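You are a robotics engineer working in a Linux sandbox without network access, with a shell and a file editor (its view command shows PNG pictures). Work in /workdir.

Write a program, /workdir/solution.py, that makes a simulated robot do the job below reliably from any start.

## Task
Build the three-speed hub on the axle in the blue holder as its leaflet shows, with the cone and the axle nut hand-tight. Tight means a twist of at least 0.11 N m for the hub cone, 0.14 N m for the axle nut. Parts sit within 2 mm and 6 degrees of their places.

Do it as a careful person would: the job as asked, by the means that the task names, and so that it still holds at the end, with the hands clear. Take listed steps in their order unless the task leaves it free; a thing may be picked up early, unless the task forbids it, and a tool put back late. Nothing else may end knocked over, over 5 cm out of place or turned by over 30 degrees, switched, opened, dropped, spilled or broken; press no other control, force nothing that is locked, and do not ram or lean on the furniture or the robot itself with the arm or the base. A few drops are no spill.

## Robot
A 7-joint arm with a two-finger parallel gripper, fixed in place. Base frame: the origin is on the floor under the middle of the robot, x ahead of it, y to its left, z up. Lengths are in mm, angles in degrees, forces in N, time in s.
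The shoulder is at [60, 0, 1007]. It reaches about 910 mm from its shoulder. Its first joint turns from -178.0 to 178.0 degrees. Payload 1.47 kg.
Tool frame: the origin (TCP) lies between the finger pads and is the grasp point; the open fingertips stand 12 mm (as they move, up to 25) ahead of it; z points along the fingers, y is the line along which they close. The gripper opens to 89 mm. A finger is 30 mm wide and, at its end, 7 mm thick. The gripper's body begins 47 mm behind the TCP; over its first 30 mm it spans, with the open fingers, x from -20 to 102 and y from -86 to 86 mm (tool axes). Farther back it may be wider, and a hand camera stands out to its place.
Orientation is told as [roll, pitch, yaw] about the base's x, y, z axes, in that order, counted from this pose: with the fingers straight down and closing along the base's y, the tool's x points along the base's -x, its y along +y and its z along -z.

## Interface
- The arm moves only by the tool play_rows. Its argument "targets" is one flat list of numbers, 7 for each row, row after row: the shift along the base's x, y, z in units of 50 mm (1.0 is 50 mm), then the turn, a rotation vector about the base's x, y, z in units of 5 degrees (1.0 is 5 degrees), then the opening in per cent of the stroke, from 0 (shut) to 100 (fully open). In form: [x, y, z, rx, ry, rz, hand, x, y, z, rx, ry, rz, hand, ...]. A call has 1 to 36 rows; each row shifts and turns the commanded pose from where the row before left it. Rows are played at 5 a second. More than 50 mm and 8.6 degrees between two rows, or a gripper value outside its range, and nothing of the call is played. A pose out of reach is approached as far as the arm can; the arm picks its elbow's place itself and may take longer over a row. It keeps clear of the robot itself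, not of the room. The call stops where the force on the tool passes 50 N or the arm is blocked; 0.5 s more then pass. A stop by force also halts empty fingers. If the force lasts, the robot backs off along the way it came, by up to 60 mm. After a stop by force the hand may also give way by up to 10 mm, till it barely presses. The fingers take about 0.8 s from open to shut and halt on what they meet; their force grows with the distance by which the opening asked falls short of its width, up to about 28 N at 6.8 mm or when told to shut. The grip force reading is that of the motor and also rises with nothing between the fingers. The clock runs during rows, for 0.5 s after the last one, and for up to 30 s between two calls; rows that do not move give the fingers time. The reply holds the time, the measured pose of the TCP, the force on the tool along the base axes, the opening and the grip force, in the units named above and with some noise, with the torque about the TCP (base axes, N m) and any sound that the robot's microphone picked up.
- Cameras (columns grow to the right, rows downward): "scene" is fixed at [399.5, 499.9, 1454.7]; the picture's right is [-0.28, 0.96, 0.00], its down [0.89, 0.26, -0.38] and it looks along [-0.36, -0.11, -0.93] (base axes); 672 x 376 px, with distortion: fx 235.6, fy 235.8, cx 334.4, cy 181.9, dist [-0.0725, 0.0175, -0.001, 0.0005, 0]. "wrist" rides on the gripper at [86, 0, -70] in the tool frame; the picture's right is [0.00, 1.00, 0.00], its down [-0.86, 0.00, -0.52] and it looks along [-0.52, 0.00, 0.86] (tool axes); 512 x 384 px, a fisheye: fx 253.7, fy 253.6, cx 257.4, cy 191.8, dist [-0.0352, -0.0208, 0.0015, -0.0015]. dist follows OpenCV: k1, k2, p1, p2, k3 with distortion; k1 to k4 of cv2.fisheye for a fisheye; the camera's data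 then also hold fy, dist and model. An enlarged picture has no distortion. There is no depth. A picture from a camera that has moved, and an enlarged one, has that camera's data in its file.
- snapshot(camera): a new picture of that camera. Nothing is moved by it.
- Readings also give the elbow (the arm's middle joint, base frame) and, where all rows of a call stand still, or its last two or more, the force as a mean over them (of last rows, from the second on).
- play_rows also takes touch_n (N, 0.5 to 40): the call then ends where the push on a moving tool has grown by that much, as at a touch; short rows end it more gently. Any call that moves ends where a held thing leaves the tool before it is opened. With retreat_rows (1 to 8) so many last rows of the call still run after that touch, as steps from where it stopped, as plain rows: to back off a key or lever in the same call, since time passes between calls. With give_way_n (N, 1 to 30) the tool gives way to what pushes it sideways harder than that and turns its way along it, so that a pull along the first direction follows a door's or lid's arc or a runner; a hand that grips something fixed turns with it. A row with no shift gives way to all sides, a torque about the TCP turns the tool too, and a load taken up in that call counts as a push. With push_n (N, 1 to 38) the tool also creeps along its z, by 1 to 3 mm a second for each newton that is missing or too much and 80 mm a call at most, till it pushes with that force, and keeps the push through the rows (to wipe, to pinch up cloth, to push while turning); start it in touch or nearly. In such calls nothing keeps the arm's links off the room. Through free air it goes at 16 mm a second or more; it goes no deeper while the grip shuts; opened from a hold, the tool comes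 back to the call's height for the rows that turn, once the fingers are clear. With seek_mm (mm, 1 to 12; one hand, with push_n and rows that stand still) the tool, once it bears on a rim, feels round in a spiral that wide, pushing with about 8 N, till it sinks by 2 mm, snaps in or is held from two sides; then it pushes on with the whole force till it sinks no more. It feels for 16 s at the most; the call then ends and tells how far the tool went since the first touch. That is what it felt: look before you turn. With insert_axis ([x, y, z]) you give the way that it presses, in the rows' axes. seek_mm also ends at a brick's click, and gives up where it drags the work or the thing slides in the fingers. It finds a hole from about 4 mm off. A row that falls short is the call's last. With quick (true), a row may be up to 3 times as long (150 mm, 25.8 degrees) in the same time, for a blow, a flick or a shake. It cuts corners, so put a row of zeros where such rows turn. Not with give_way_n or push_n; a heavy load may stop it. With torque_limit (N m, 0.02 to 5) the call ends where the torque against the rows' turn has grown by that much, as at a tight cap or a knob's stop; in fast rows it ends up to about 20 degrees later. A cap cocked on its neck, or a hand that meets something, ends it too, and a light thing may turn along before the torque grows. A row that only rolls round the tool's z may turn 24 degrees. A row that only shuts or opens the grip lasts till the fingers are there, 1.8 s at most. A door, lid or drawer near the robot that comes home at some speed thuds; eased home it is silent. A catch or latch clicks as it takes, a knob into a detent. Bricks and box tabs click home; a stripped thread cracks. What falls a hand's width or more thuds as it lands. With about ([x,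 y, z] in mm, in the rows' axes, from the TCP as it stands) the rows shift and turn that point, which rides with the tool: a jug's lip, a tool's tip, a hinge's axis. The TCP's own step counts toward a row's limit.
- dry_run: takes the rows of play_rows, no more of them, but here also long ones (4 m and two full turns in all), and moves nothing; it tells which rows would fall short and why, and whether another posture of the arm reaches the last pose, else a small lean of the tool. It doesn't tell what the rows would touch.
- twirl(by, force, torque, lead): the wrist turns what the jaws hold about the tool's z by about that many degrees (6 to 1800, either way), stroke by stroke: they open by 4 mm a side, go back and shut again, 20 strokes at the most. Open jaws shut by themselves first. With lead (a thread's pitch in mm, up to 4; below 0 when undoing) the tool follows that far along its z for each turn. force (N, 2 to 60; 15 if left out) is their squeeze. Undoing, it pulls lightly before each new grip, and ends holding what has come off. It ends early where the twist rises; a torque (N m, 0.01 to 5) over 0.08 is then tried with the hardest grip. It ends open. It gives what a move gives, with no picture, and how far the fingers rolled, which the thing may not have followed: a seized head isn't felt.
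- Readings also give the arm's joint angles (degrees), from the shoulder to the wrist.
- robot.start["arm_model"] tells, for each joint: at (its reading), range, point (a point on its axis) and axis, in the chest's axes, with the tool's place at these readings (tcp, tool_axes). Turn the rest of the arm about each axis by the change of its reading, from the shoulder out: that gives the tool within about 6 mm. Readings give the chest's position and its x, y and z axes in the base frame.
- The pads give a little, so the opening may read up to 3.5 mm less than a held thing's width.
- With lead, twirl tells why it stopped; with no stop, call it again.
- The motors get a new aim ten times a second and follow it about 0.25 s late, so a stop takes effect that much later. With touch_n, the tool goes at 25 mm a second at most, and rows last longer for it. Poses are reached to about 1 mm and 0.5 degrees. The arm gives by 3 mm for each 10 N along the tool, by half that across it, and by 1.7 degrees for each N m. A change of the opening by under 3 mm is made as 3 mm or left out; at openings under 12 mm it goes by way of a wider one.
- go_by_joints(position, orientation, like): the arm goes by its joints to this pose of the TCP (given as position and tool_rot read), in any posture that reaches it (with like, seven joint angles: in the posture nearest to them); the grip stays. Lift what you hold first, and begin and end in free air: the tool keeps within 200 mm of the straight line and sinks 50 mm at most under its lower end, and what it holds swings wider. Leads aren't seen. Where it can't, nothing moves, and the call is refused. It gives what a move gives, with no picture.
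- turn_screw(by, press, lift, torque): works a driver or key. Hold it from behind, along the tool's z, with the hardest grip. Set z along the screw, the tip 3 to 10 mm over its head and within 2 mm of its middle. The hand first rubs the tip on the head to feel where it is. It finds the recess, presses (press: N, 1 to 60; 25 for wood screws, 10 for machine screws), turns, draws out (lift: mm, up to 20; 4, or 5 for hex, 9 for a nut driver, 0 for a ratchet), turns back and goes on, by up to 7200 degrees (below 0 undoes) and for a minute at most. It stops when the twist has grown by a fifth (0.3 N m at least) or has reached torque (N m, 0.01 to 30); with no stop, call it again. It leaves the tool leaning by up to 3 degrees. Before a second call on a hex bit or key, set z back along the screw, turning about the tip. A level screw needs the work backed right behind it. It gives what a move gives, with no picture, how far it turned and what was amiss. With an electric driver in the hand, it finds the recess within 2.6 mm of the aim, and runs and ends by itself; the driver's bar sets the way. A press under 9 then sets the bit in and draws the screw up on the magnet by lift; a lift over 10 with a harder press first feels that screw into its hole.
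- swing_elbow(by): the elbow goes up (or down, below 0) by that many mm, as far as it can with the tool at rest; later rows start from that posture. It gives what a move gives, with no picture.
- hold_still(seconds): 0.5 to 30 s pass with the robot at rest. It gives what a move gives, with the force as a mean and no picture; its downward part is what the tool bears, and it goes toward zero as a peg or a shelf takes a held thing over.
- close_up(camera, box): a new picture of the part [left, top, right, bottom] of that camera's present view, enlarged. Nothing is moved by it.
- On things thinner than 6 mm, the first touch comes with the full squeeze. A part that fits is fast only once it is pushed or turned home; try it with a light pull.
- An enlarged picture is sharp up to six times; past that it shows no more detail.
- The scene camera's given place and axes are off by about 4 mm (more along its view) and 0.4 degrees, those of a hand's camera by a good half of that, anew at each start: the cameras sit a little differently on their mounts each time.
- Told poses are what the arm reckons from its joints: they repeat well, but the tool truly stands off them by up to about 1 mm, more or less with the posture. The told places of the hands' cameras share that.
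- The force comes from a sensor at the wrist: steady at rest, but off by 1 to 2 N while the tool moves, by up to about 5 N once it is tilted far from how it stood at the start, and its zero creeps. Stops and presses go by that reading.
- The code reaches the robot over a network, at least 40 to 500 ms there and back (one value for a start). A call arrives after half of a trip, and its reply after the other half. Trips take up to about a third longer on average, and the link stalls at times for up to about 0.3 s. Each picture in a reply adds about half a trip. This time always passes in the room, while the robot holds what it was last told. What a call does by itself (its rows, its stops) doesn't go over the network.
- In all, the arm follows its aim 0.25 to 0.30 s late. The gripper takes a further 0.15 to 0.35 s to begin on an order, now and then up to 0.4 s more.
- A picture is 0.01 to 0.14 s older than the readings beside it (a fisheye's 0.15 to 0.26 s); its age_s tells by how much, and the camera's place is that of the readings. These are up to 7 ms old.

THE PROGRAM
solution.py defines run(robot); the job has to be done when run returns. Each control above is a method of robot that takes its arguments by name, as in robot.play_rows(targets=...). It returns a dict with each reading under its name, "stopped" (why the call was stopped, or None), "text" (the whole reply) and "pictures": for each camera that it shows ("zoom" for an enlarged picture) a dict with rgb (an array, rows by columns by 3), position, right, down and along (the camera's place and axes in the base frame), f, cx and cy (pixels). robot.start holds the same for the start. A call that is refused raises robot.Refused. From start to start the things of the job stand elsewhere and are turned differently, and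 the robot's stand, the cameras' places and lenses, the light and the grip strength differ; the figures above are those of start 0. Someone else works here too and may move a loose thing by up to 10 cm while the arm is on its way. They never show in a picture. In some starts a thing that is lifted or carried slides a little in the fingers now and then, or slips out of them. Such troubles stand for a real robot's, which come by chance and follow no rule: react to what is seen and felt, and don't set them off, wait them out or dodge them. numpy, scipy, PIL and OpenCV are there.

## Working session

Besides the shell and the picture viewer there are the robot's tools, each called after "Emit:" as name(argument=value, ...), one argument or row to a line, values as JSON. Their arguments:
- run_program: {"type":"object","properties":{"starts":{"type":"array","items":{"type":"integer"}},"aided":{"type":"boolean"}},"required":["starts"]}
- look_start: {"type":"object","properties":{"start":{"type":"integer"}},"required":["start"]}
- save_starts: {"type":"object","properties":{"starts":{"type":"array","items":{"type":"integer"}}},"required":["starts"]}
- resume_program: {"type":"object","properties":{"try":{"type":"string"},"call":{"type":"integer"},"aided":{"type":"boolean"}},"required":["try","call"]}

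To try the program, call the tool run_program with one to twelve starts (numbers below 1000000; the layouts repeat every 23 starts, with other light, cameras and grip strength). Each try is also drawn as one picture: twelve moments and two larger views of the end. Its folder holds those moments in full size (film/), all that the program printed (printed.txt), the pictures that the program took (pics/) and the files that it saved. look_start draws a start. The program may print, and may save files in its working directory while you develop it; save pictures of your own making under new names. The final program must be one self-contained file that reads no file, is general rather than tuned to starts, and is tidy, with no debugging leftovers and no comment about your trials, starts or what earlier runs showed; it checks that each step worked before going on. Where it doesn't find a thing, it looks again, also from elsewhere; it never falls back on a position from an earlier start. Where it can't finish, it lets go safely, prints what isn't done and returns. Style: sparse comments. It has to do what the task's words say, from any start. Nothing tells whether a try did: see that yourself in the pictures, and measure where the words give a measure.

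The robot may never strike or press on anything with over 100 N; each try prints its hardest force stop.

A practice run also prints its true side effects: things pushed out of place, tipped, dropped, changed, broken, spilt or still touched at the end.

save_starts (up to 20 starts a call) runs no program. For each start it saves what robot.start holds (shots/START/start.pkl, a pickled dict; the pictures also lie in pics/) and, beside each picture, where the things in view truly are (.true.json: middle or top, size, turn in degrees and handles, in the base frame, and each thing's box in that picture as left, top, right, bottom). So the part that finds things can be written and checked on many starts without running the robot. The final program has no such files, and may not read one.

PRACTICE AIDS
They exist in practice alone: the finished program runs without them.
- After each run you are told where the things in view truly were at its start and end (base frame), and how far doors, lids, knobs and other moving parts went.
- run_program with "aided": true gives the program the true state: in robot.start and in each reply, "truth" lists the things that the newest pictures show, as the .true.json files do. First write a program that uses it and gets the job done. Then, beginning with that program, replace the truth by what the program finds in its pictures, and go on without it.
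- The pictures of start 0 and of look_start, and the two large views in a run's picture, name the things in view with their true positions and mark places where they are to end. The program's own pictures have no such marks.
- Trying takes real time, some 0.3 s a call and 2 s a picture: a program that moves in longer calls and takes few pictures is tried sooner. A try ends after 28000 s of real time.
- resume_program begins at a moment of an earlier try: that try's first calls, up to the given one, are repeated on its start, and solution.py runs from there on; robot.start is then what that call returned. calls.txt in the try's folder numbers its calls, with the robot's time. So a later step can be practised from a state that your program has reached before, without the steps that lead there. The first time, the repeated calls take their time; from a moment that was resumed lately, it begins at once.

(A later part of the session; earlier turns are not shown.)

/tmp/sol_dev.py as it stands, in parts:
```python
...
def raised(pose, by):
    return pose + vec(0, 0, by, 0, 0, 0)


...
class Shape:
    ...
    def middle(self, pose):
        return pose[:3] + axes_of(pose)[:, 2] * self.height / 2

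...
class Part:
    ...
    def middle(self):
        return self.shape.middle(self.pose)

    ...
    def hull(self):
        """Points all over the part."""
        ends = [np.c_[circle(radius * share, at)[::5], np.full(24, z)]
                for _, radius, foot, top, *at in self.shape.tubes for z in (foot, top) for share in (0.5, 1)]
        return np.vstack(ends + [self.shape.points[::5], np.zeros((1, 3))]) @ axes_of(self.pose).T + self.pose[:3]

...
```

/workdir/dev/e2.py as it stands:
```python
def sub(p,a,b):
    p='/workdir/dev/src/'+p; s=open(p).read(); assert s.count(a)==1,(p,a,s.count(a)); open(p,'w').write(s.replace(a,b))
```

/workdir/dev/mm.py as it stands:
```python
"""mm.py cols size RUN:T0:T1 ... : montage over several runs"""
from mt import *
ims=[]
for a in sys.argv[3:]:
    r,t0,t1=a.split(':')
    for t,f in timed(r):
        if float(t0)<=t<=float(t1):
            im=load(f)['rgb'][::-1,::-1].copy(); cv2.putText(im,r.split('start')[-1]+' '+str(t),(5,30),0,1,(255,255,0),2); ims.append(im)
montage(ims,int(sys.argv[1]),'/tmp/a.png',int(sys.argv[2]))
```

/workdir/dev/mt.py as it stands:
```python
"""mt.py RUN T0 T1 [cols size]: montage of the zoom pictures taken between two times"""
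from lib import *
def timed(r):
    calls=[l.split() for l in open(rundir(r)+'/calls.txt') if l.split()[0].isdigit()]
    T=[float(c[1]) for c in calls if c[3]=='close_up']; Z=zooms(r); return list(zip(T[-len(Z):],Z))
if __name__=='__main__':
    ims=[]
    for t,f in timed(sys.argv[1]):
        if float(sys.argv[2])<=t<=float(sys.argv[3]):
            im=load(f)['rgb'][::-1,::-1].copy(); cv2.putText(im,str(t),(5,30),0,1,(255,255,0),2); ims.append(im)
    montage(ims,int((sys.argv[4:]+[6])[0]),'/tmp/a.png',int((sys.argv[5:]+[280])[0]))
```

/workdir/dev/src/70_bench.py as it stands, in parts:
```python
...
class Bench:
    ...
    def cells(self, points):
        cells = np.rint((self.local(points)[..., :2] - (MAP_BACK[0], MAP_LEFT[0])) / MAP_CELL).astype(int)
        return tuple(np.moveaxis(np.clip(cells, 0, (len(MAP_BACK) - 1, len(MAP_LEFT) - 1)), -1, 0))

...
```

View /workdir/runs/054_start96/film.png

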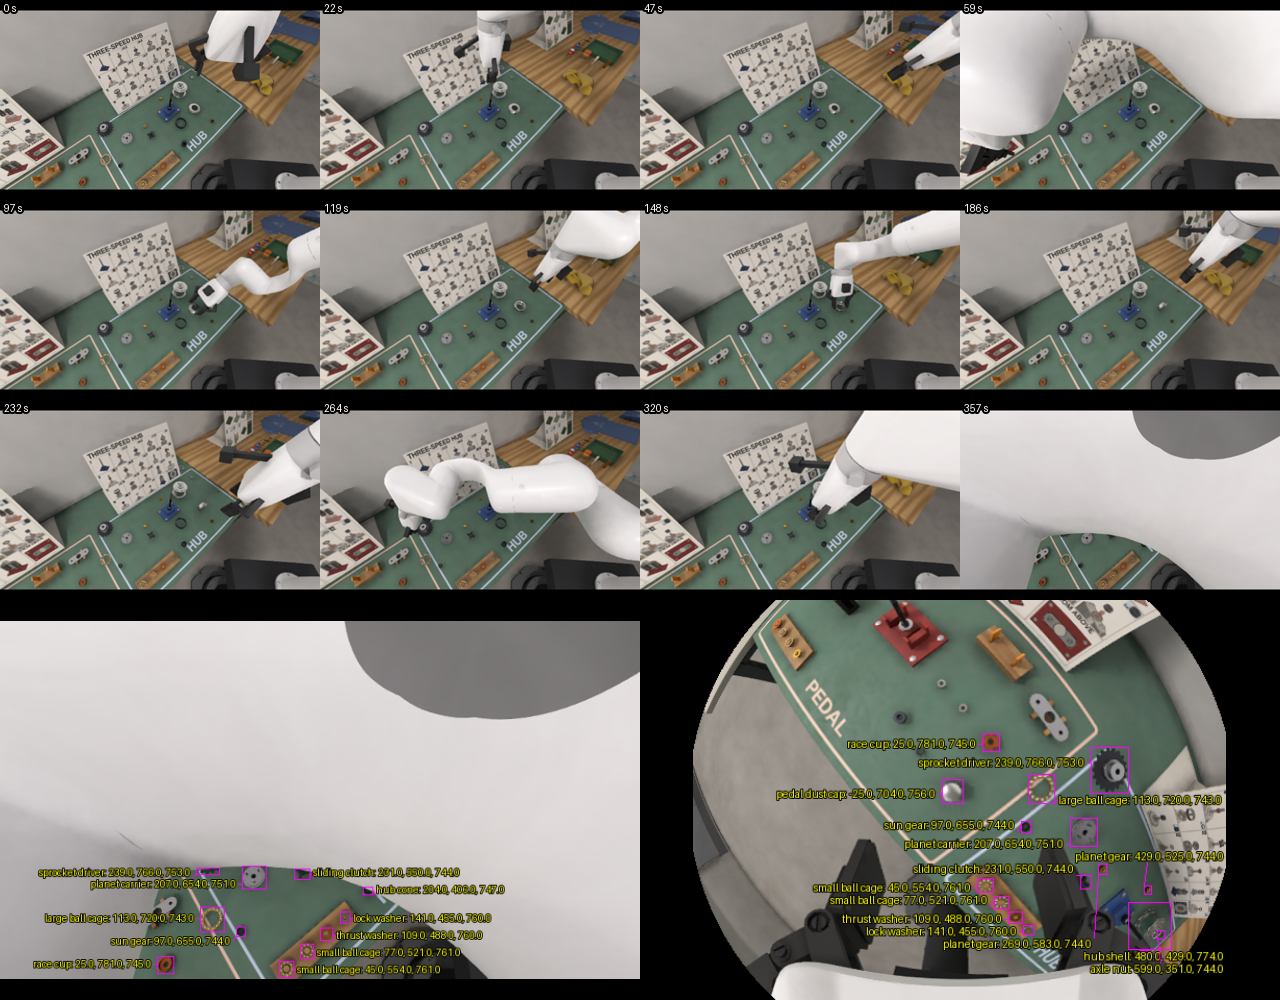

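```bash
cd /workdir/dev; grep -n -A14 'drawn' ../runs/054_start96/log.txt | cut -c1-170; python3 mm.py 4 300 054_start96:165:215; cat src/50_find.py
```

```text
46:drawn over 30.00 [0.20 -1.30 1.40] 57.60 2.90
47-  fallen 0.00 0.13 0.32 [389.24 336.38 758.74 -0.90 -11.38 2.50]
48-  fallen 0.23 0.29 0.53 [391.73 317.40 773.58 5.29 59.40 -60.62]
49-  fallen 0.05 -0.01 0.16 [384.26 315.83 766.48 -0.19 4.96 5.25]
50-  fallen 0.04 0.12 0.30 [403.41 322.80 790.38 -167.29 -19.53 164.28]
51-  fallen 0.33 0.65 0.71 [384.89 311.64 776.82 -61.86 -63.89 68.86]
52-  fallen 0.02 -0.04 0.16 [388.52 317.57 781.14 130.81 64.83 142.34]
53-  fallen 0.26 0.62 0.63 [383.14 315.82 790.59 3.22 -65.42 69.72]
54-  fallen 0.05 -0.04 0.17 [380.06 321.49 758.08 -0.44 8.77 -1.61]
55-examine [372.60 306.23 752.70] None
56-  fallen 0.02 0.11 0.75 [157.97 331.10 792.71 0.14 7.71 -4.36]
57-  fallen 0.05 0.21 0.96 [147.43 309.94 751.11 3.75 -9.98 57.07]
58-  fallen 0.03 0.08 0.73 [158.19 332.18 790.88 0.30 10.22 -5.17]
59-  fallen 0.06 0.07 0.78 [149.66 326.12 780.03 -2.80 -174.75 4.76]
60-  fallen 0.04 0.15 0.84 [158.41 323.06 793.34 132.03 -57.62 -137.90]
# ---- Finding things ----

BENCH_GUESS = 740.0
BOARD_TOP, OTHERS_TOP = 13.0, 50.0
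# The job's share of the mat, counted from the holder: to the back (front edge) and to the left (both ends).
MAT_FRONT, MAT_END, ZONE_END = -230.0, -345.0, 415.0
NEARLY_LEVEL = [(0, 0)] + [(10, way) for way in range(0, 360, 45)]
MAP_CELL = 2.0
MAP_BACK, MAP_LEFT = np.arange(-300, 420, MAP_CELL), np.arange(-440, 600, MAP_CELL)


def level_grid(origin, angle, along, across):
    a, b = np.meshgrid(along, across, indexing="ij")
    return origin + a[..., None] * heading(angle) + b[..., None] * heading(angle + 90)


def disc(radius):
    return cv2.getStructuringElement(cv2.MORPH_ELLIPSE, (2 * int(radius) + 1,) * 2)


def is_green(rgb):
    r, g, b = np.moveaxis(rgb + 3.0, -1, 0)
    return (g > 1.08 * r) & (g > 1.03 * b)


def blue_plates(view):
    """Rough poses of blue plates of the holder's size on a green mat, the likeliest first."""
    grid = level_grid(vec(0, 0, BENCH_GUESS + 10), 0, np.arange(-900, 1000, 3.0), np.arange(-950, 950, 3.0))
    top = view.sample(view.rgb, view.project(grid)) * view.shows(grid)[..., None]
    r, g, b = np.moveaxis(top + 3.0, -1, 0)
    blue = cv2.morphologyEx(np.uint8((b > 1.35 * r) & (b > 1.15 * g)), cv2.MORPH_CLOSE, disc(3))
    count, labels, stats, _ = cv2.connectedComponentsWithStats(blue)
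    plates = []
    for i in range(1, count):
        area = 9 * stats[i, 4]
        if not 2500 < area < 12000:
            continue
        blob = np.uint8(labels == i)
        green = is_green(top[cv2.dilate(blob, disc(10)) > cv2.dilate(blob, disc(3))]).mean()
        (x, y), (length, width), angle = cv2.minAreaRect(np.float32(grid[blob > 0][:, :2]))
        if green > 0.4:
            plates.append((green - abs(area / 6500 - 1), vec(x, y, BENCH_GUESS, angle + 90 * (length > width), 0, 0)))
    return [pose for _, pose in sorted(plates, key=lambda plate: -plate[0])]


def paints(rgb, mat, scale):
    """Masks of the colours that parts have, told against the mat's colour."""
    ratio = np.log((cv2.GaussianBlur(rgb.astype(np.float32), (0, 0), 0.8) + 2) / np.float32(mat + 2))
    red, light, blue = ratio[..., 0] - ratio[..., 1], ratio[..., 1], ratio[..., 2] - ratio[..., 1]
    plain = (red > 0.11) & (red < 0.38) & (blue > -0.02) & (blue < 0.42)
    black = (plain & (light < -0.25)) | (plain & (blue > red) & (light < 0.1)) | (light < -1.1)
    steel = plain & (light > -0.6) & (blue < red + 0.01)
    glaring = rgb[..., :2].min(-1) > 245
    gold = ((blue < -0.3) & (blue < -0.95 * red)) | (glaring & (rgb[..., 2] < 222))
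    near_gold, near_steel = (cv2.dilate(np.uint8(mask), disc(reach * scale + 0.5)) > 0
                             for mask, reach in ((gold, 1.5), (steel, 2.5)))
    return {"black": black, "steel": steel, "grey": black | steel, "gold": gold, "balls": near_gold & near_steel,
            "copper": (red > 0.42) & (blue < -0.1) & (blue > -0.85 * red),
            "red": (red > 0.62) & (blue < -0.1) & (blue > -0.85 * red),
            "wood": (red > 0.36) & (red < 0.62) & (blue < -0.08) & (blue > -0.8 * red),
            "mat": np.hypot(red, blue) < 0.11}


def cover_of(view, mask, shape, pose, spill=1.0):
    """Share of the shape's silhouette that the mask covers, less its share of a band round it."""
    axes = axes_of(pose)
    middle = shape.middle(pose)
    span = np.linspace(-1, 1, 48) * (np.hypot(shape.radius, shape.height / 2) * 1.05 + 4)
    across = np.linalg.svd((middle - view.eye)[None])[2][1:]
    grid = (middle + span[:, None, None] * across[0] + span[:, None] * across[1]).reshape(-1, 3)
    inside = shape.hides((2 * grid - view.eye - pose[:3]) @ axes, (view.eye - pose[:3]) @ axes)
    band = cv2.dilate(np.uint8(inside).reshape(48, 48), disc(4 / (span[1] - span[0]) + 0.5)).ravel() > inside
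    seen, values = view.shows(grid), view.sample(np.float32(mask), view.project(grid))
    if min((seen & inside).sum(), (seen & band).sum()) < 10:
        return 0.0
    return float(values[seen & inside].mean() - spill * values[seen & band].mean())


def ring_spots(view, mask, inner, outer, z, count=5):
    """Where the mask shows rings of these radii on that level."""
    cell = max(outer / 14, 0.6)
    middle = view.middle_on(z)
    span = 0.9 * len(view.rgb) / view.scale_at(middle)
    grid = level_grid(middle, 0, np.arange(-span, span, cell), np.arange(-span, span, cell))
    top = view.sample(np.float32(mask), view.project(grid)) * view.frames(grid)
    reach = int((outer + 5) / cell)
    r = cell * np.hypot(*np.mgrid[-reach:reach + 1, -reach:reach + 1])
    ring, hole, rim = (r > inner) & (r < outer), r < inner - 1, (r > outer + 1) & (r < outer + 5)
    merit = cv2.filter2D(top, -1, ring / ring.sum() - 0.25 * hole / hole.sum() - 0.75 * rim / rim.sum())
    peaks = (merit > 0.25) & (merit >= cv2.dilate(merit, disc(reach // 2)))
    return grid[peaks][np.argsort(-merit[peaks])[:count]]


def parts_in(view, mat, level, names=LOOKS):
    """The upright parts that a picture of the bench shows."""
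    masks, found = paints(view.rgb, mat, view.scale_at(view.middle_on(level))), []
    for name in names:
        paint, (inner, outer, z), least_edges, least_cover = LOOKS[name]
        for spot in ring_spots(view, masks[paint], inner, outer, level + z):
            part = Part(name, np.r_[spot - z * UP, 0, 0, 0])
            around = view.project(spot + np.c_[circle(outer + 5), np.zeros(120)])
            if name in ON_PEGS and view.sample(np.float32(masks["wood"]), around).mean() > 0.4:
                part.pose[:3] = view.on_level(view.project(spot), level + PEG_TOP + z) - z * UP
            within_larger = any(max(apart(other.pose, spot), outer + 10) < other.shape.radius for other in found)
            if within_larger or not part.in_view(view, 1):
                continue
            if part.shape.fold != 4 and cover_of(view, masks[paint], part.shape, part.pose) < 0.6 * least_cover:
                continue
            edges, part.pose = match(view, part.shape, part.pose, 3)
            cover = cover_of(view, masks[paint], part.shape, part.pose)
            if edges > least_edges and cover > least_cover:
                part.score = edges + cover / 2 + part.shape.radius / 200
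                found.append(part)
    return distinct(found)


def distinct(parts):
    kept = []
    for part in sorted(parts, key=lambda part: -part.score):
        if all(apart(part.pose, other.pose) > max(part.shape.radius, other.shape.radius) + 2 for other in kept):
            kept.append(part)
    return kept


def blob_middles(views, masks, radius, grid, count=3):
    """The points of the grid at which all views show a blob of that size."""
    r = np.hypot(*np.mgrid[-13:14, -13:14])
    kernel = (r < 8) / (r < 8).sum() - (abs(r - 11.5) < 2) / (abs(r - 11.5) < 2).sum()
    votes = []
    for view, mask in zip(views, masks):
        shrink = 8 / (radius * view.scale_at(grid.mean(0)))
        small = cv2.resize(np.float32(mask), None, fx=shrink, fy=shrink, interpolation=cv2.INTER_AREA)
        pixels = (view.project(grid) + 0.5) * shrink - 0.5
        blobs = cv2.filter2D(small, -1, kernel, borderType=cv2.BORDER_CONSTANT)
        votes.append(map_coordinates(blobs, pixels.T[::-1], order=1) * view.frames(grid))
    votes, middles = np.mean(votes, 0) + np.min(votes, 0), []
    while len(middles) < count and votes.max() > 0.25:
        middles.append(grid[votes.argmax()])
        votes[np.linalg.norm((grid - middles[-1]) * (1, 1, 0.4), axis=1) < 1.3 * radius] = 0
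    return middles


def fill_blob(views, masks, shape, middle, axes, may_tilt=True):
    """Moves the shape until its silhouettes match the masks."""
    def cover(middle, axes):
        return sum(cover_of(view, mask, shape, shape.centred(middle, axes)) for view, mask in zip(views, masks))

    best = cover(middle, axes)
    for step in (2, 2, 1, 0.5):
        for way in np.vstack([np.eye(6), -np.eye(6)]) * step * vec(1, 1, 2, 5 * may_tilt, 5 * may_tilt, 0):
            while way.any():
                trial = middle + way[:3], axes @ turn(way[3:])
                score = cover(*trial)
                if score <= best:
                    break
                best, (middle, axes) = score, trial
    return middle, axes


def sharpest(views, shape, middle, trials, reach):
    """The trial axes under which the views show the most edges near that middle, and where the views then put it."""
    slid = [[slide(view, shape, shape.centred(middle, axes), reach) for view in views] for axes in trials]
    best = np.argmax([sum(score for score, _ in results) for results in slid])
    rays = [shape.middle(pose) - view.eye for view, (_, pose) in zip(views, slid[best])]
    across = [np.eye(3) - np.outer(ray, ray) / (ray @ ray) for ray in rays]
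    return np.linalg.solve(sum(across), sum(a @ view.eye for a, view in zip(across, views))), trials[best]


def fit_freely(views, shape, middle, axes):
    """Fits the edges of a shape that may lie any way round; gives their agreement and the pose."""
    def sharpness(trial):
        return sum(slide(view, shape, shape.centred(middle, trial), 1.5)[0] for view in views)

    axes = max((axes @ axes_of(spin) for spin in yaw_trials(shape, np.zeros(6))), key=sharpness)
    nudges = [vec(*way) - 1 for way in np.ndindex(3, 3, 3) if shape.fold or way[2] == 1]
    for step in (6, 6, 3, 2) if shape.radius > 20 else ():
        middle, axes = sharpest(views, shape, middle, [axes @ turn(step * nudge) for nudge in nudges], step)

    def place(numbers):
        return [shape.centred(numbers[:3], axes @ turn(numbers[3:]))] * len(views)

    numbers = adjust([(view, shape) for view in views], np.r_[middle, 0, 0, 0], (3, 3, 3, 10, 10, 5 * (shape.fold > 0)),
                     place, (1.2, 1, 0.7, 0.7, 0.5, 0.35, 0.25, 0.25))
    pose = place(numbers)[0]
    return np.mean([view.agreement(shape, pose) for view in views]), pose


def attitudes(views, masks, shape, middle):
    """Likely ways in which the shape lies in the blob, as (middle, axes): on an end, propped up or on its side."""
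    def cover(axes):
        return sum(cover_of(view, mask, shape, shape.centred(middle, axes)) for view, mask in zip(views, masks))

    reach = max(5, shape.height / 3)
    for base in (np.eye(3), OVER)[:1 if shape.reversible else 2]:
        yield fill_blob(views, masks, shape, middle, base, False)
        propped = [turn(tilt * heading(way)) @ base for tilt in (15, 30, 50) for way in range(0, 360, 30)]
        yield fill_blob(views, masks, shape, middle, max(propped, key=cover))
        yield sharpest(views, shape, middle, [turn(tilt * heading(way)) @ base for tilt, way in NEARLY_LEVEL], reach)
    ways = range(0, 180 if shape.reversible else 360, 10)
    for lean in shape.rests:
        yield sharpest(views, shape, middle, [turn(lean * heading(way)) for way in ways], reach)


def find_fallen(views, masks, shape, grid):
    """The (merit, pose) of each way in which the shape may lie with its middle among these points."""
    starts = [start for middle in blob_middles(views, masks, shape.radius, grid)
              for start in attitudes(views, masks, shape, middle)]
    centre, reach = grid.mean(0), np.ptp(grid[:, 0]) / 2
    levels = [slide(views[0], shape, vec(*centre[:2], z, 0, 0, 0), reach)[1] for z in np.unique(grid[:, 2])]
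    level = max(levels, key=lambda pose: sum(slide(view, shape, pose, 2)[0] for view in views))
    fits = []
    for start in starts + [(shape.middle(level), np.eye(3))]:
        edges, pose = fit_freely(views, shape, *start)
        cover, colour = (np.mean([cover_of(view, mask, shape, pose, spill) for view, mask in zip(views, masks)])
                         for spill in (1, 0))
        log('  fallen', edges, cover, colour, pose)
        if edges + cover / 2 > 0.62 or (edges > 0.42 and colour > 0.5):
            fits.append((edges + cover / 2, pose))
    return fits


def mat_colour(view):
    return np.median(view.rgb[is_green(view.rgb)], axis=0)


def fixture_heights(views, grid):
    """Heights over the map of what is no loose part: leaflets, boards, the holder and the other job's things."""
    bare, wood = np.zeros((2, *grid.shape[:2]), bool)
    for view in views:
        masks, pixels, framed = paints(view.rgb, mat_colour(view), 1), view.project(grid), view.frames(grid)
        bare |= framed & (view.sample(np.float32(masks["mat"]), pixels) > 0.5)
        wood |= framed & (view.sample(np.float32(masks["wood"]), pixels) > 0.5)
    back, left = np.meshgrid(MAP_BACK, MAP_LEFT, indexing="ij")
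    leaflets = cv2.morphologyEx(np.uint8(~bare & (back > 90) & (left > MAT_END)), cv2.MORPH_OPEN, np.ones((45, 45)))
    heights = np.minimum(2.3 * MAP_CELL * np.cumsum(np.maximum.accumulate(leaflets, 0), 0), 350)
    wood = cv2.morphologyEx(cv2.morphologyEx(np.uint8(wood & ~bare), cv2.MORPH_OPEN, disc(2)), cv2.MORPH_CLOSE, disc(9))
    others = cv2.dilate(cv2.morphologyEx(np.uint8(~bare & (left > ZONE_END)), cv2.MORPH_OPEN, disc(2)), disc(2))
    for area, height in (((wood > 0) & (back > MAT_FRONT) & (left > MAT_END + 20), BOARD_TOP), (others > 0, OTHERS_TOP),
                         ((abs(back) < 35) & (abs(left) < 49), 12), (left < MAT_END - 60, OTHERS_TOP)):
        heights[area] = np.maximum(heights[area], height)
    return np.float32(heights)
```

View /tmp/a.png

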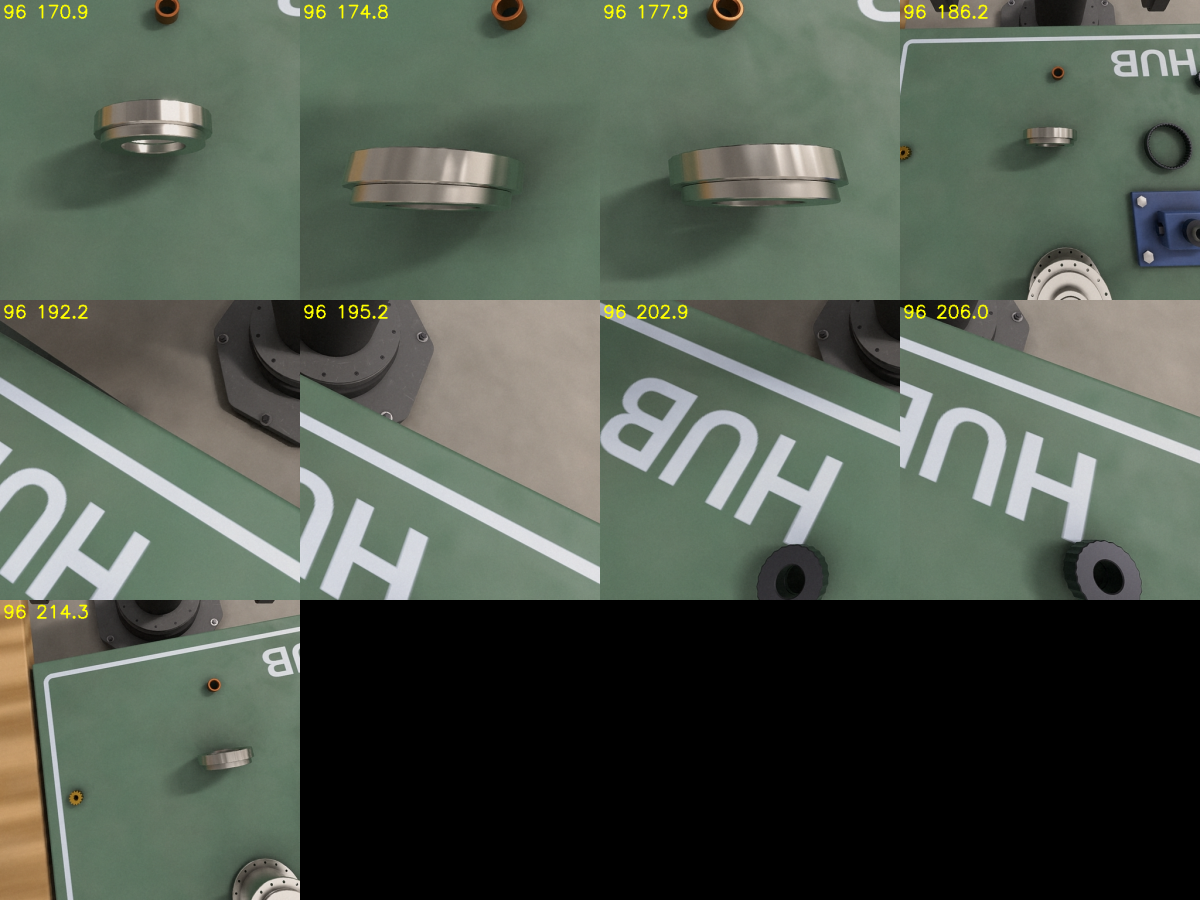

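```bash
cd /workdir/dev; cat src/70_bench.py; cat x25.py; grep -n 'rests' src/*.py
```

```text
# ---- The bench ----

class Bench:
    """Knows where things are, and gets the hand about among them."""

    def __init__(self, robot):
        self.arm = Arm(robot)
        self.level = BENCH_GUESS
        self.axle = None
        self.back = 0.0
        self.mat = None
        self.fixtures = None
        self.loose = []
        self.stack = []

    @property
    def tip(self):
        return self.axle + AXLE_TOP * UP

    def fly(self, at, axes, by_way_of=()):
        """A move through free air. Where the arm falls short it keeps to its path; where it is stopped it backs off."""
        arm = self.arm
        for _ in range(3):
            start = arm.aim, arm.aim_axes
            path = [*by_way_of, (at, axes)] if by_way_of else arm.swing_to(start, (at, axes))
            stopped = arm.follow(path, rest=1)
            gaps = [max(np.linalg.norm(arm.at - place), 2 * np.linalg.norm(turn_between(arm.axes, turned)))
                    for place, turned in path]
            if stopped and (by_way_of or "force" in arm.stopped):
                log('BUMP', arm.stopped, arm.at)
                arm.move(*[start, *path][np.argmin(gaps)], step=10)
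                break
            arm.trust_readings(0.3)
            if gaps[-1] < 3:
                return
            by_way_of = by_way_of[np.argmin(gaps) + 1:]
            arm.trust_readings(1)
        log('fly failed', arm.stopped, arm.at, at, arm.joints)
        self.untwist()
        raise Setback("the arm does not get to its aim")

    def square_up(self, direction):
        """Brings the arm into its plain posture, high over the bench and facing that way."""
        at = self.arm.shoulder + 420 * heading(direction)
        self.arm.call("go_by_joints", position=[float(at[0]), float(at[1]), float(self.level + 380)],
                      orientation=[0.0, 0.0, float(wrap(direction - 180))], like=[float(direction), 0, 0, 90, 0, 90, 0])

    def untwist(self):
        """The elbow drifts aside over many moves; this takes the hand up and puts the posture right."""
        arm = self.arm
        arm.move(arm.within_reach(np.r_[arm.aim[:2], max(arm.aim[2], self.level + 260)], arm.aim_axes))
        self.square_up(arm.outward(arm.at))

    def overlook(self, target, distance, radius, least_slant=0, aside=0):
        """A picture of the bench round the target, from as nearly straight above as the arm reaches."""
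        arm, facing = self.arm, self.arm.outward(target)
        for distance in range(distance, 450, 25):
            for slant in range(least_slant, 60, 3):
                axes = hand_axes(facing, 16 + slant)
                eye = target + turn([0, 0, facing]) @ turn([0, -slant, 0]) @ vec(0, aside, 1) * distance
                at = eye - axes @ CAMERA
                if arm.stretch(at, axes) < arm.span - 15:
                    break
            if self.fixtures is None or self.headroom(self.heights(10), hand_points(60), at, axes) > 12:
                break
        (self.fly if self.fixtures is None else self.travel)(arm.within_reach(at, axes), axes)
        view = arm.look(target, radius)
        if self.axle is not None:
            view.screens.append(screen_of(np.r_[self.axle, 0, 0, 0], *self.hub_tubes()))
        return view

    def holder_guesses(self):
        for picture in self.arm.robot.start["pictures"].values():
            yield from blue_plates(View(picture))[:1]
        for direction in (0, 45, 90, -45, -90, 135, -135):
            try:
                self.square_up(direction)
            except self.arm.robot.Refused:
                continue
            self.fly(self.arm.aim + 60 * heading(direction), hand_axes(direction, 35))
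            for camera in ("wrist", "scene"):
                yield from blue_plates(self.arm.snapshot(camera))[:1]

    def find_holder(self):
        for guess in self.holder_guesses():
            self.square_up(self.arm.outward(guess))
            view = self.overlook(guess[:3], 400, 110)
            trials = [np.r_[view.on_level(view.project(guess[:3]), guess[2] + rise), guess[3] + twist, 0, 0]
                      for rise in range(-40, 41, 10) for twist in range(-8, 9, 2)]
            score, pose = refine([view], HOLDER, best_of(slide(view, HOLDER, trial, 45) for trial in trials)[1],
                                 (5, 5, 10, 3, 0, 0))
            log('holder', score, pose)
            if score > 0.25:
                self.axle, self.level, self.mat = pose[:3], pose[2], mat_colour(view)
                self.back = self.arm.outward(pose) + wrap(pose[3] - self.arm.outward(pose), 180)
                return
        raise Trouble("the blue holder was not found")

    def calibrate(self):
        """Finds the camera's true mount from views all round the axle, and the bench's height by touch."""
        arm, views, poses = self.arm, [], []
        outward = arm.outward(self.axle)
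        stations = (-135, 0, 0, 45), (-45, 10, 35, 95), (45, 10, -35, 95), (135, 0, 0, 45), (0, 0, 0, 40)
        for side, out, aside, up in stations:
            facing = outward + side
            at = self.tip + out * heading(facing) + aside * heading(facing + 90) + up * UP
            self.fly(arm.within_reach(at, hand_axes(facing)), hand_axes(facing))
            view = arm.look([self.tip, self.axle + 10 * UP], 22)
            score, pose = match(view, HOLDER, np.r_[self.axle, self.back, 0, 0], 14, False, (5, 5, 8, 3, 0.5, 0.5))
            log('cal', score, pose)
            if score > 0.25:
                views.append(view)
                poses.append(pose)
                self.axle = np.mean(poses, 0)[:3]
        if len(views) < 3:
            raise Trouble("the axle was not made out")
        arm.move(self.tip - (PALM - 12) * UP, step=10, touch_n=4)
        if not (arm.stopped or arm.shift(-25 * UP, step=1, touch_n=3)):
            raise Trouble("the axle was not felt")
        arm.move(arm.aim, rest=1)
        self.level = arm.at[2] + PALM - AXLE_TOP
        arm.shift(90 * UP)
        arm.mount, pose = solve_mount(views, HOLDER, poses, self.level)
        self.axle, self.back = pose[:3], pose[3]
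        log('mount', arm.mount, pose, [view.agreement(HOLDER, pose) for view in views])

    def at(self, back, left):
        return self.axle + back * heading(self.back) + left * heading(self.back + 90)

    def survey_spots(self):
        return ([self.at(-125, left) for left in (-210, -10, 190, 390)]
                + [self.at(80, left) for left in (390, 190, -10, -210)])

    def local(self, points):
        return (points - self.axle) @ turn([0, 0, self.back])

    def hub_tubes(self):
        return [(0, 5, 0, AXLE_TOP), (0, 12, 0, 46), (0, 30, 0, 30)] + [
            (0, part.shape.radius + apart(part.pose, self.axle), 0, part.pose[2] + part.shape.height - self.level)
            for part in self.stack]

    def cells(self, points):
        cells = np.rint((self.local(points)[..., :2] - (MAP_BACK[0], MAP_LEFT[0])) / MAP_CELL).astype(int)
        return tuple(np.moveaxis(np.clip(cells, 0, (len(MAP_BACK) - 1, len(MAP_LEFT) - 1)), -1, 0))

    def round_about(self, centre, radius):
        back, left, _ = self.local(centre)
        return np.hypot(MAP_BACK[:, None] - back, MAP_LEFT - left) < radius

    def mat_in(self, view):
        return mat_colour(view) if is_green(view.rgb).mean() > 0.15 else self.mat

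    def paint_of(self, name, view):
        return paints(view.rgb, self.mat_in(view), view.scale_at(view.middle_on(self.level)))[LOOKS[name][0]]

    def survey(self, names):
        """Maps the bench and finds these parts; a look-alike among the other job's things is taken only at need."""
        views = [self.overlook(spot, 390, 150) for spot in self.survey_spots()]
        self.fixtures = fixture_heights(views, level_grid(self.axle, self.back, MAP_BACK, MAP_LEFT))
        found = distinct([part for view in views for part in parts_in(view, self.mat_in(view), self.level)])
        for part in sorted(found, key=lambda part: self.local(part.middle)[1] > ZONE_END):
            if sum(other.name == part.name for other in self.loose) < names.count(part.name):
                self.loose.append(part)
                self.fixtures[self.round_about(part.middle, part.shape.radius + 10) & (self.fixtures == OTHERS_TOP)] = 0
        for name in LOOKS:
            for _ in range(names.count(name) - sum(part.name == name for part in self.loose)):
                part = self.search(name, None)
                self.loose += [part] if part else []
        for part in self.loose: log('loose', part.name, part.score, part.pose)

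    def examine(self, name, spot, reach):
        """Looks closely for the part about a spot, upright or fallen."""
        shape, views = SHAPES[name], []
        for aside in (0.35, -0.35):
            views.append(self.overlook(spot, 180, shape.radius + reach + 8, -12, aside))
            standing = np.r_[spot[:2], self.level, 0, 0, 0]
            score, pose = match(views[0], shape, standing, 8)
            if score > 0.5 and right_way_up(views[0], shape, pose, score):
                return Part(name, pose, score)
        span = np.arange(-reach, reach + 1, 2.0)
        floor = level_grid(vec(*spot[:2], self.level), 0, span, span).reshape(-1, 3)
        supports = self.heights(shape.radius)
        tops = supports[self.cells(floor)] + max(shape.radius, shape.height / 2) + 3
        grid = np.vstack([floor[tops > z] + z * UP for z in np.arange(1, tops.max(), 3)])
        parts = []
        for merit, pose in find_fallen(views, [self.paint_of(name, view) for view in views], shape, grid):
            if shape.reversible and lean_of(pose) > 90:
                pose = shape.upturned(pose)
            if lean_of(pose) < 4:
                pose = np.r_[shape.middle(pose) - shape.height / 2 * UP, pose[3], 0, 0]
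            lowest = Part(name, pose).hull[:, 2].min() - self.level
            unsupported = max(0, -lowest - 1, lowest - supports[self.cells(shape.middle(pose))] - 1)
            if unsupported < 5:
                parts.append(Part(name, raised(pose, -lowest * (lowest < 2)), merit - 0.04 * unsupported))
        return max(parts, key=lambda part: part.score, default=None)

    def take_stock(self, view):
        """The upright parts in a picture; those that were moved get their new place, and the map the mat it shows."""
        mat, grid = self.mat_in(view), level_grid(self.axle, self.back, MAP_BACK, MAP_LEFT)
        seen = parts_in(view, mat, self.level)
        bare = view.sample(np.float32(paints(view.rgb, mat, 1)["mat"]), view.project(grid)) > 0.5
        bare &= view.frames(grid) & (MAP_BACK > 90)[:, None] & (MAP_LEFT < ZONE_END)
        self.fixtures[cv2.morphologyEx(np.uint8(bare), cv2.MORPH_CLOSE, disc(22)) > 0] = 0
        for part in self.loose:
            like = [other for other in seen if other.name == part.name and apart(other.pose, part.pose) < 125]
            if like and part.name not in ("planet gear", "small ball cage"):
                nearest = min(like, key=lambda other: apart(other.pose, part.pose))
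                if apart(nearest.pose, part.pose) > 5 and self.fixtures[self.cells(nearest.middle)] < OTHERS_TOP:
                    part.pose = nearest.pose
        return seen

    def search(self, name, near):
        """Looks for one more such part: round the place where it was last, on the hub, then all over the bench."""
        tried, (_, (inner, outer, z), _, _) = [], LOOKS[name]
        centre = self.axle if near is None else np.r_[near[:2], self.level]
        sweeps = [] if near is None else [(centre, 260, 75, -12), (centre, 370, 150, -6)]
        sweeps += [(spot, 390, 150, 0) for spot in sorted(self.survey_spots(), key=lambda spot: apart(spot, centre))]
        sweeps += [(self.at(-40, left), 370, 240, 0) for left in (-290, -100, 100, 300, 490)]
        for count, sweep in enumerate(sweeps):
            view = self.overlook(*sweep)
            mask = self.paint_of(name, view)
            spots = [part.middle for part in self.take_stock(view) if part.name == name]
            spots += [*ring_spots(view, mask, inner, outer, self.level + z, 8)]
            for spot in (spot for spot in spots if self.local(spot)[0] > MAT_FRONT - 10):
                known = [(part.middle, part.shape.radius - outer / 2) for part in self.loose] + tried
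                if (self.fixtures[self.cells(spot)] < 30 and view.shows(spot[None])[0] and all(
                        np.linalg.norm(view.project(spot) - view.project(at)) > (max(size, 0) + 8) * view.scale_at(at)
                        for at, size in known)):
                    tried.append((spot, outer))
                    part = self.examine(name, spot, max(16, SHAPES[name].height / 2))
                    log('examine', spot, part and part.pose)
                    if part and all(apart(part.middle, other.middle) > 4 for other in self.loose if other.name == name):
                        return part
            if count == 1 and apart(centre, self.axle) < 130:
                part = self.examine(name, self.axle + 75 * UP, 50)
                log('examine hub', part and part.pose)
                if part and all(np.linalg.norm(part.middle - other.middle) > 4 for other in self.stack):
                    return part
        return None

    def heights(self, margin, skip=None):
        """A map of how high things stand, each made wider by the margin."""
        heights = self.fixtures.copy()
        columns = [(self.axle, radius, top) for _, radius, _, top in self.hub_tubes()]
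        columns += [(part.middle, part.shape.radius, part.hull[:, 2].max() - self.level)
                    for part in self.loose if part is not skip]
        for centre, radius, top in columns:
            within = self.round_about(centre, radius + 1.5)
            heights[within] = np.maximum(heights[within], top)
        if skip:
            heights[heights < skip.hull[:, 2].min() - self.level + 2] = 0
        return cv2.dilate(heights, disc(margin / MAP_CELL))

    def headroom(self, heights, body, at, axes):
        """How far the hand (body, in the tool's frame) and the forearm stay over whatever stands on the bench."""
        points = np.vstack([body @ axes.T + at, self.arm.forearm_points(at, axes)])
        under = heights[self.cells(points)]
        return np.min(points[:, 2] - self.level - under, where=under > 0, initial=99)

    def travel(self, at, axes):
        """Goes up as far as needed to pass over everything, across and down."""
        arm, heights = self.arm, self.heights(10)
        if abs(arm.joints[2]) > 50 and np.linalg.norm(at - arm.aim) > 30:
            self.untwist()
        body = np.vstack([hand_points(arm.width), hand_points(arm.opening)])
        for cruise in np.arange(min(arm.aim[2], at[2]), self.level + 420, 20):
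            start, end = ((arm.within_reach(np.r_[p[:2], cruise], a) if cruise > p[2] + 1 else p, a)
                          for p, a in ((arm.aim, arm.aim_axes), (at, axes)))
            path = [start] + arm.swing_to(start, end)
            if all(self.headroom(heights, body, *pose) > 8 for pose in path):
                break
        self.fly(at, axes, path)


"""examine() on the saved pairs that show tipped big parts"""
from x18 import *
WANT={'050_start95':(239.9,),'050_start90':(291.7,),'050_start96':(503.9,),'050_start98':(547.7,839.1,1136.4)}
def all_cases(runs):
    for r,t0,t,name,spot,old,views in cases(runs):
        if old is not None or t in WANT.get(r,()): yield r,t0,t,name,spot,old,views
    m=state('050_start96')[1]['mount']; T=dict(timed('049_start96'))
    for a,c in ((1057.5,1060.6),(1109.9,1113.0)):
        views=[View(load(T[k]),m) for k in (a,c)]; yield '050_start96',67,a,'hub shell',np.mean([v.middle_on(795.7) for v in views],0),None,views
def one(c):
    r,t0,t,name,spot,old,views=C[c]; t00=time.process_time()
    b=restored(r,t0); it=iter(views); b.overlook=lambda *a:next(it); p=b.examine(name,spot,max(16,SHAPES[name].height/2))
    im=overlay(views[0],[(p.shape,p.pose)],size=260) if p else cv2.resize(views[0].rgb[::-1,::-1],(260,260)); im=np.ascontiguousarray(im); cv2.putText(im,str(c),(5,25),0,.8,(255,255,0),2)
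    return f"{c} {r[-2:]} {t} {name} old {old is not None and round(lean_of(old))} new {p and (round(lean_of(p.pose)),round(float(p.score),2))} {time.process_time()-t00:.0f}s",im
if __name__=='__main__':
    import multiprocessing as mp
    C=list(all_cases(sys.argv[1:] or WANT)); R=mp.Pool(os.cpu_count()).map(one,range(len(C)),1)
    print('\n'.join(r[0] for r in R)); montage([r[1] for r in R],6,'/tmp/a.png',260)
src/10_shape.py:24:    Tipped over, it comes to lie at one of the leans in rests."""
src/10_shape.py:26:    def __init__(self, rims, tubes, fold=0, spacing=0.8, under=(), rests=(90,)):
src/10_shape.py:28:        self.rests = rests
src/20_parts.py:18:                             fold=18, under=[(SPROCKET, 0.4), (18.85, 0), (14.4, 0), (13, 1.4)], rests=(90, 135)),
src/20_parts.py:48:                       spacing=1.2, under=[(28.4, 0), (25.7, 0)], rests=(90, 143.6)),
src/50_find.py:200:    for lean in shape.rests:
```

```bash
cd /workdir/dev; python3 - <<'E'
from e2 import sub
sub('70_bench.py','''            lowest = Part(name, pose).hull[:, 2].min() - self.level
            unsupported = max(0, -lowest - 1, lowest - supports[self.cells(shape.middle(pose))] - 1)
            if unsupported < 5:
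                parts.append(Part(name, raised(pose, -lowest * (lowest < 2)), merit - 0.04 * unsupported))
''','''            lowest, support = Part(name, pose).hull[:, 2].min() - self.level, supports[self.cells(shape.middle(pose))]
            unsupported = max(0, -lowest - 1, lowest - support - 1)
            if unsupported < max(5, shape.radius / 3):
                parts.append(Part(name, raised(pose, -lowest * (lowest < 2 or not support)), merit - 0.04 * unsupported))
''')
E
cat resume.py; cat t_96.py; python3 x25.py 054_start96 054_start95 054_start98 054_start90 | cut -c1-100; grep -n 'SETBACK let go' ../runs/054_start96/log.txt | cut -c1-60; awk '$0 ~ /16[0-9]\.|170\./' ../runs/054_start96/calls.txt | cut -c1-100
```

```text
"""python3 resume.py RUN TIME [test.py]: builds solution.py that goes on from a checkpoint; prints the call number"""
import sys,glob,pickle,zlib,base64
from build import source
d=sorted(glob.glob('/workdir/runs/'+sys.argv[1]) or glob.glob('/workdir/runs/'+sys.argv[1]+'*'))[-1]; t=float(sys.argv[2])
f=min(glob.glob(d+'/state_*.pkl'),key=lambda f:abs(float(f[-11:-4])-t)); t=float(f[-11:-4])
calls=[l.split() for l in open(d+'/calls.txt') if l.split()[0].isdigit()]
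print(d.split('/')[-1],min((c for c in calls if c[3] not in('close_up','snapshot')),key=lambda c:abs(float(c[1])-t)),t)
blob=base64.b64encode(zlib.compress(open(f,'rb').read()))
open('/workdir/solution.py','w').write(source()+f'''

def restore(robot):
    import pickle,zlib,base64
    robot.start['pictures']=robot.snapshot(camera='wrist')['pictures']
    b=Builder(robot); s,a=pickle.loads(zlib.decompress(base64.b64decode({blob})))
    P=lambda p: p and Part(p[0],np.array(p[1]),p[2])
    b.__dict__.update(s); b.arm.__dict__.update(a); b.fixtures=np.float32(b.fixtures)
    b.loose=[P(p) for p in b.loose]; b.stack=[P(p) for p in b.stack]; b.held=P(b.held)
    return b

def run(robot):
    b=restore(robot)
    try:
        if b.held: b.recover()
        last=b.last_seen
        if last is not None and apart(last,b.axle)>1: b.stack.append(b.fit(*STEPS[len(b.stack)]))
        b.assemble(); print('done')
    except Trouble as t: print('Stopped',t)

'''+''.join(open(f).read() for f in sys.argv[3:]))
def run(robot):
    b = restore(robot); arm = b.arm
    arm.aim, arm.aim_axes, arm.opening = arm.at.copy(), arm.axes.copy(), arm.width
    b.stack = [Part(n, np.r_[b.axle + s * UP, 0, 0, 0]) for n, s, _ in STEPS[:14]]
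    b.loose = [p for p in b.loose if p.name in ("hub cone", "lock washer", "axle nut") or apart(p.pose, vec(77, 521, 0)) < 9]
    try:
        b.assemble(); print('done')
    except Trouble as t: print('Stopped', t)
0 96 127.9 ball ring old 180 new (180, 0.86) 4s
1 95 113.5 ball ring old 180 new (180, 0.99) 4s
2 95 142.7 ball ring old 179 new (179, 0.98) 4s
3 95 244.4 sprocket driver old 180 new (180, 0.91) 15s
4 95 354.4 hub shell old 91 new (91, 0.65) 7s
5 95 394.4 hub shell old 180 new (180, 0.93) 7s
6 95 435.1 hub shell old 89 new (89, 0.81) 7s
7 98 214.0 ball ring old 180 new (180, 1.0) 4s
8 98 311.1 sprocket driver old 180 new (180, 0.95) 15s
9 98 424.0 hub shell old 90 new (90, 0.84) 12s
10 90 131.0 ball ring old 179 new (179, 0.89) 4s
11 90 251.2 sprocket driver old 133 new (133, 0.82) 15s
12 90 521.9 planet carrier old 132 new (176, 0.59) 12s
13 90 731.5 hub cone old 89 new (89, 0.99) 1s
14 90 771.6 hub cone old 90 new (90, 0.68) 1s
15 96 1057.5 hub shell old False new (180, 0.86) 8s
16 96 1109.9 hub shell old False new (144, 0.75) 8s
32:SETBACK let go t=112.9
64 162.5 s play_rows
65 164.3 s play_rows
66 166.4 s play_rows
67 170.4 s play_rows
68 170.9 s close_up
```

```bash
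cd /workdir/dev; grep -n -B12 -A6 'examine.*132\|examine \[4[0-9][0-9].* -1[0-9][0-9]' ../runs/054_start90/log.txt | sed -n 1,60p | cut -c1-150; python3 - <<'E'
import cv2
im=cv2.imread('/tmp/a.png'); cv2.imwrite('/tmp/b.png',cv2.resize(im[520:780,0:260],(700,700)))
E
```

```text
112-down [-0.24 0.22 -0.56] None [0.50 -1.50 -0.50]
113-shut 49.70 28.00 [0.20 -1.90 -0.40] 0.41 [11.49 -0.12 25.40] t 492.80
114-LET GO [486.44 -122.48 822.90 104.59 -96.94 -67.46] 118.10
115-SETBACK let go t=506.8
116-  fallen 0.14 0.55 0.60 [471.16 -134.06 769.80 15.73 3.64 1.02]
117-  fallen 0.20 0.64 0.71 [469.67 -129.47 759.55 24.62 30.93 12.40]
118-  fallen 0.13 0.50 0.70 [466.93 -122.22 748.96 87.23 14.66 6.85]
119-  fallen 0.27 0.53 0.59 [473.18 -134.02 776.00 -98.70 106.17 -134.20]
120-  fallen 0.51 0.82 0.84 [469.55 -129.12 760.49 40.95 -129.72 -24.15]
121-  fallen 0.32 0.61 0.69 [469.09 -126.60 761.01 -20.29 -121.30 128.26]
122-  fallen 0.06 0.34 0.76 [467.01 -135.41 735.75 28.55 -91.03 12.48]
123-  fallen 0.18 0.53 0.59 [471.04 -134.36 771.21 114.90 2.72 -5.41]
124:examine [463.24 -127.09 743.70] [469.55 -129.12 760.39 40.95 -129.72 -24.15]
125-near planet carrier 0.48 [469.51 -129.69 760.39 40.38 -129.72 -24.15] [-4 6 0 141 -61 39 -53]
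126-down [-0.08 -0.39 0.98] None [-0.20 0.90 0.90]
127-shut 49.70 27.60 [-0.10 0.80 0.60] 0.50 [6.33 -0.04 16.65] t 557.50
128-set down [440.72 -124.58 763.98] 95.91 60.00 [0.98 -0.52 0.02] [-50 23 5 140 80 59 -161]
129:examine [451.56 -116.04 750.58] [451.11 -116.42 739.70 105.88 0.00 0.00]
130-near planet carrier 0.55 [451.11 -116.75 739.70 106.24 0.00 0.00] [-10 5 -5 141 0 33 -20]
131-down [-0.31 -0.05 -0.20] None [0.50 0.10 -0.20]
132-shut 49.10 28.10 [0.40 0.20 0.20] 0.52 [0.35 0.14 22.94] t 601.20
133-set down [456.08 -108.99 762.64] -0.08 -0.08 [-0.28 0.39 -0.04] [-8 12 -6 141 3 26 -2]
134-STEP carrier cover 43.78 t=614.6
135-near carrier cover 0.71 [569.91 -306.41 739.70 36.27 0.00 0.00] [-9 48 -11 78 -28 73 -54]
```

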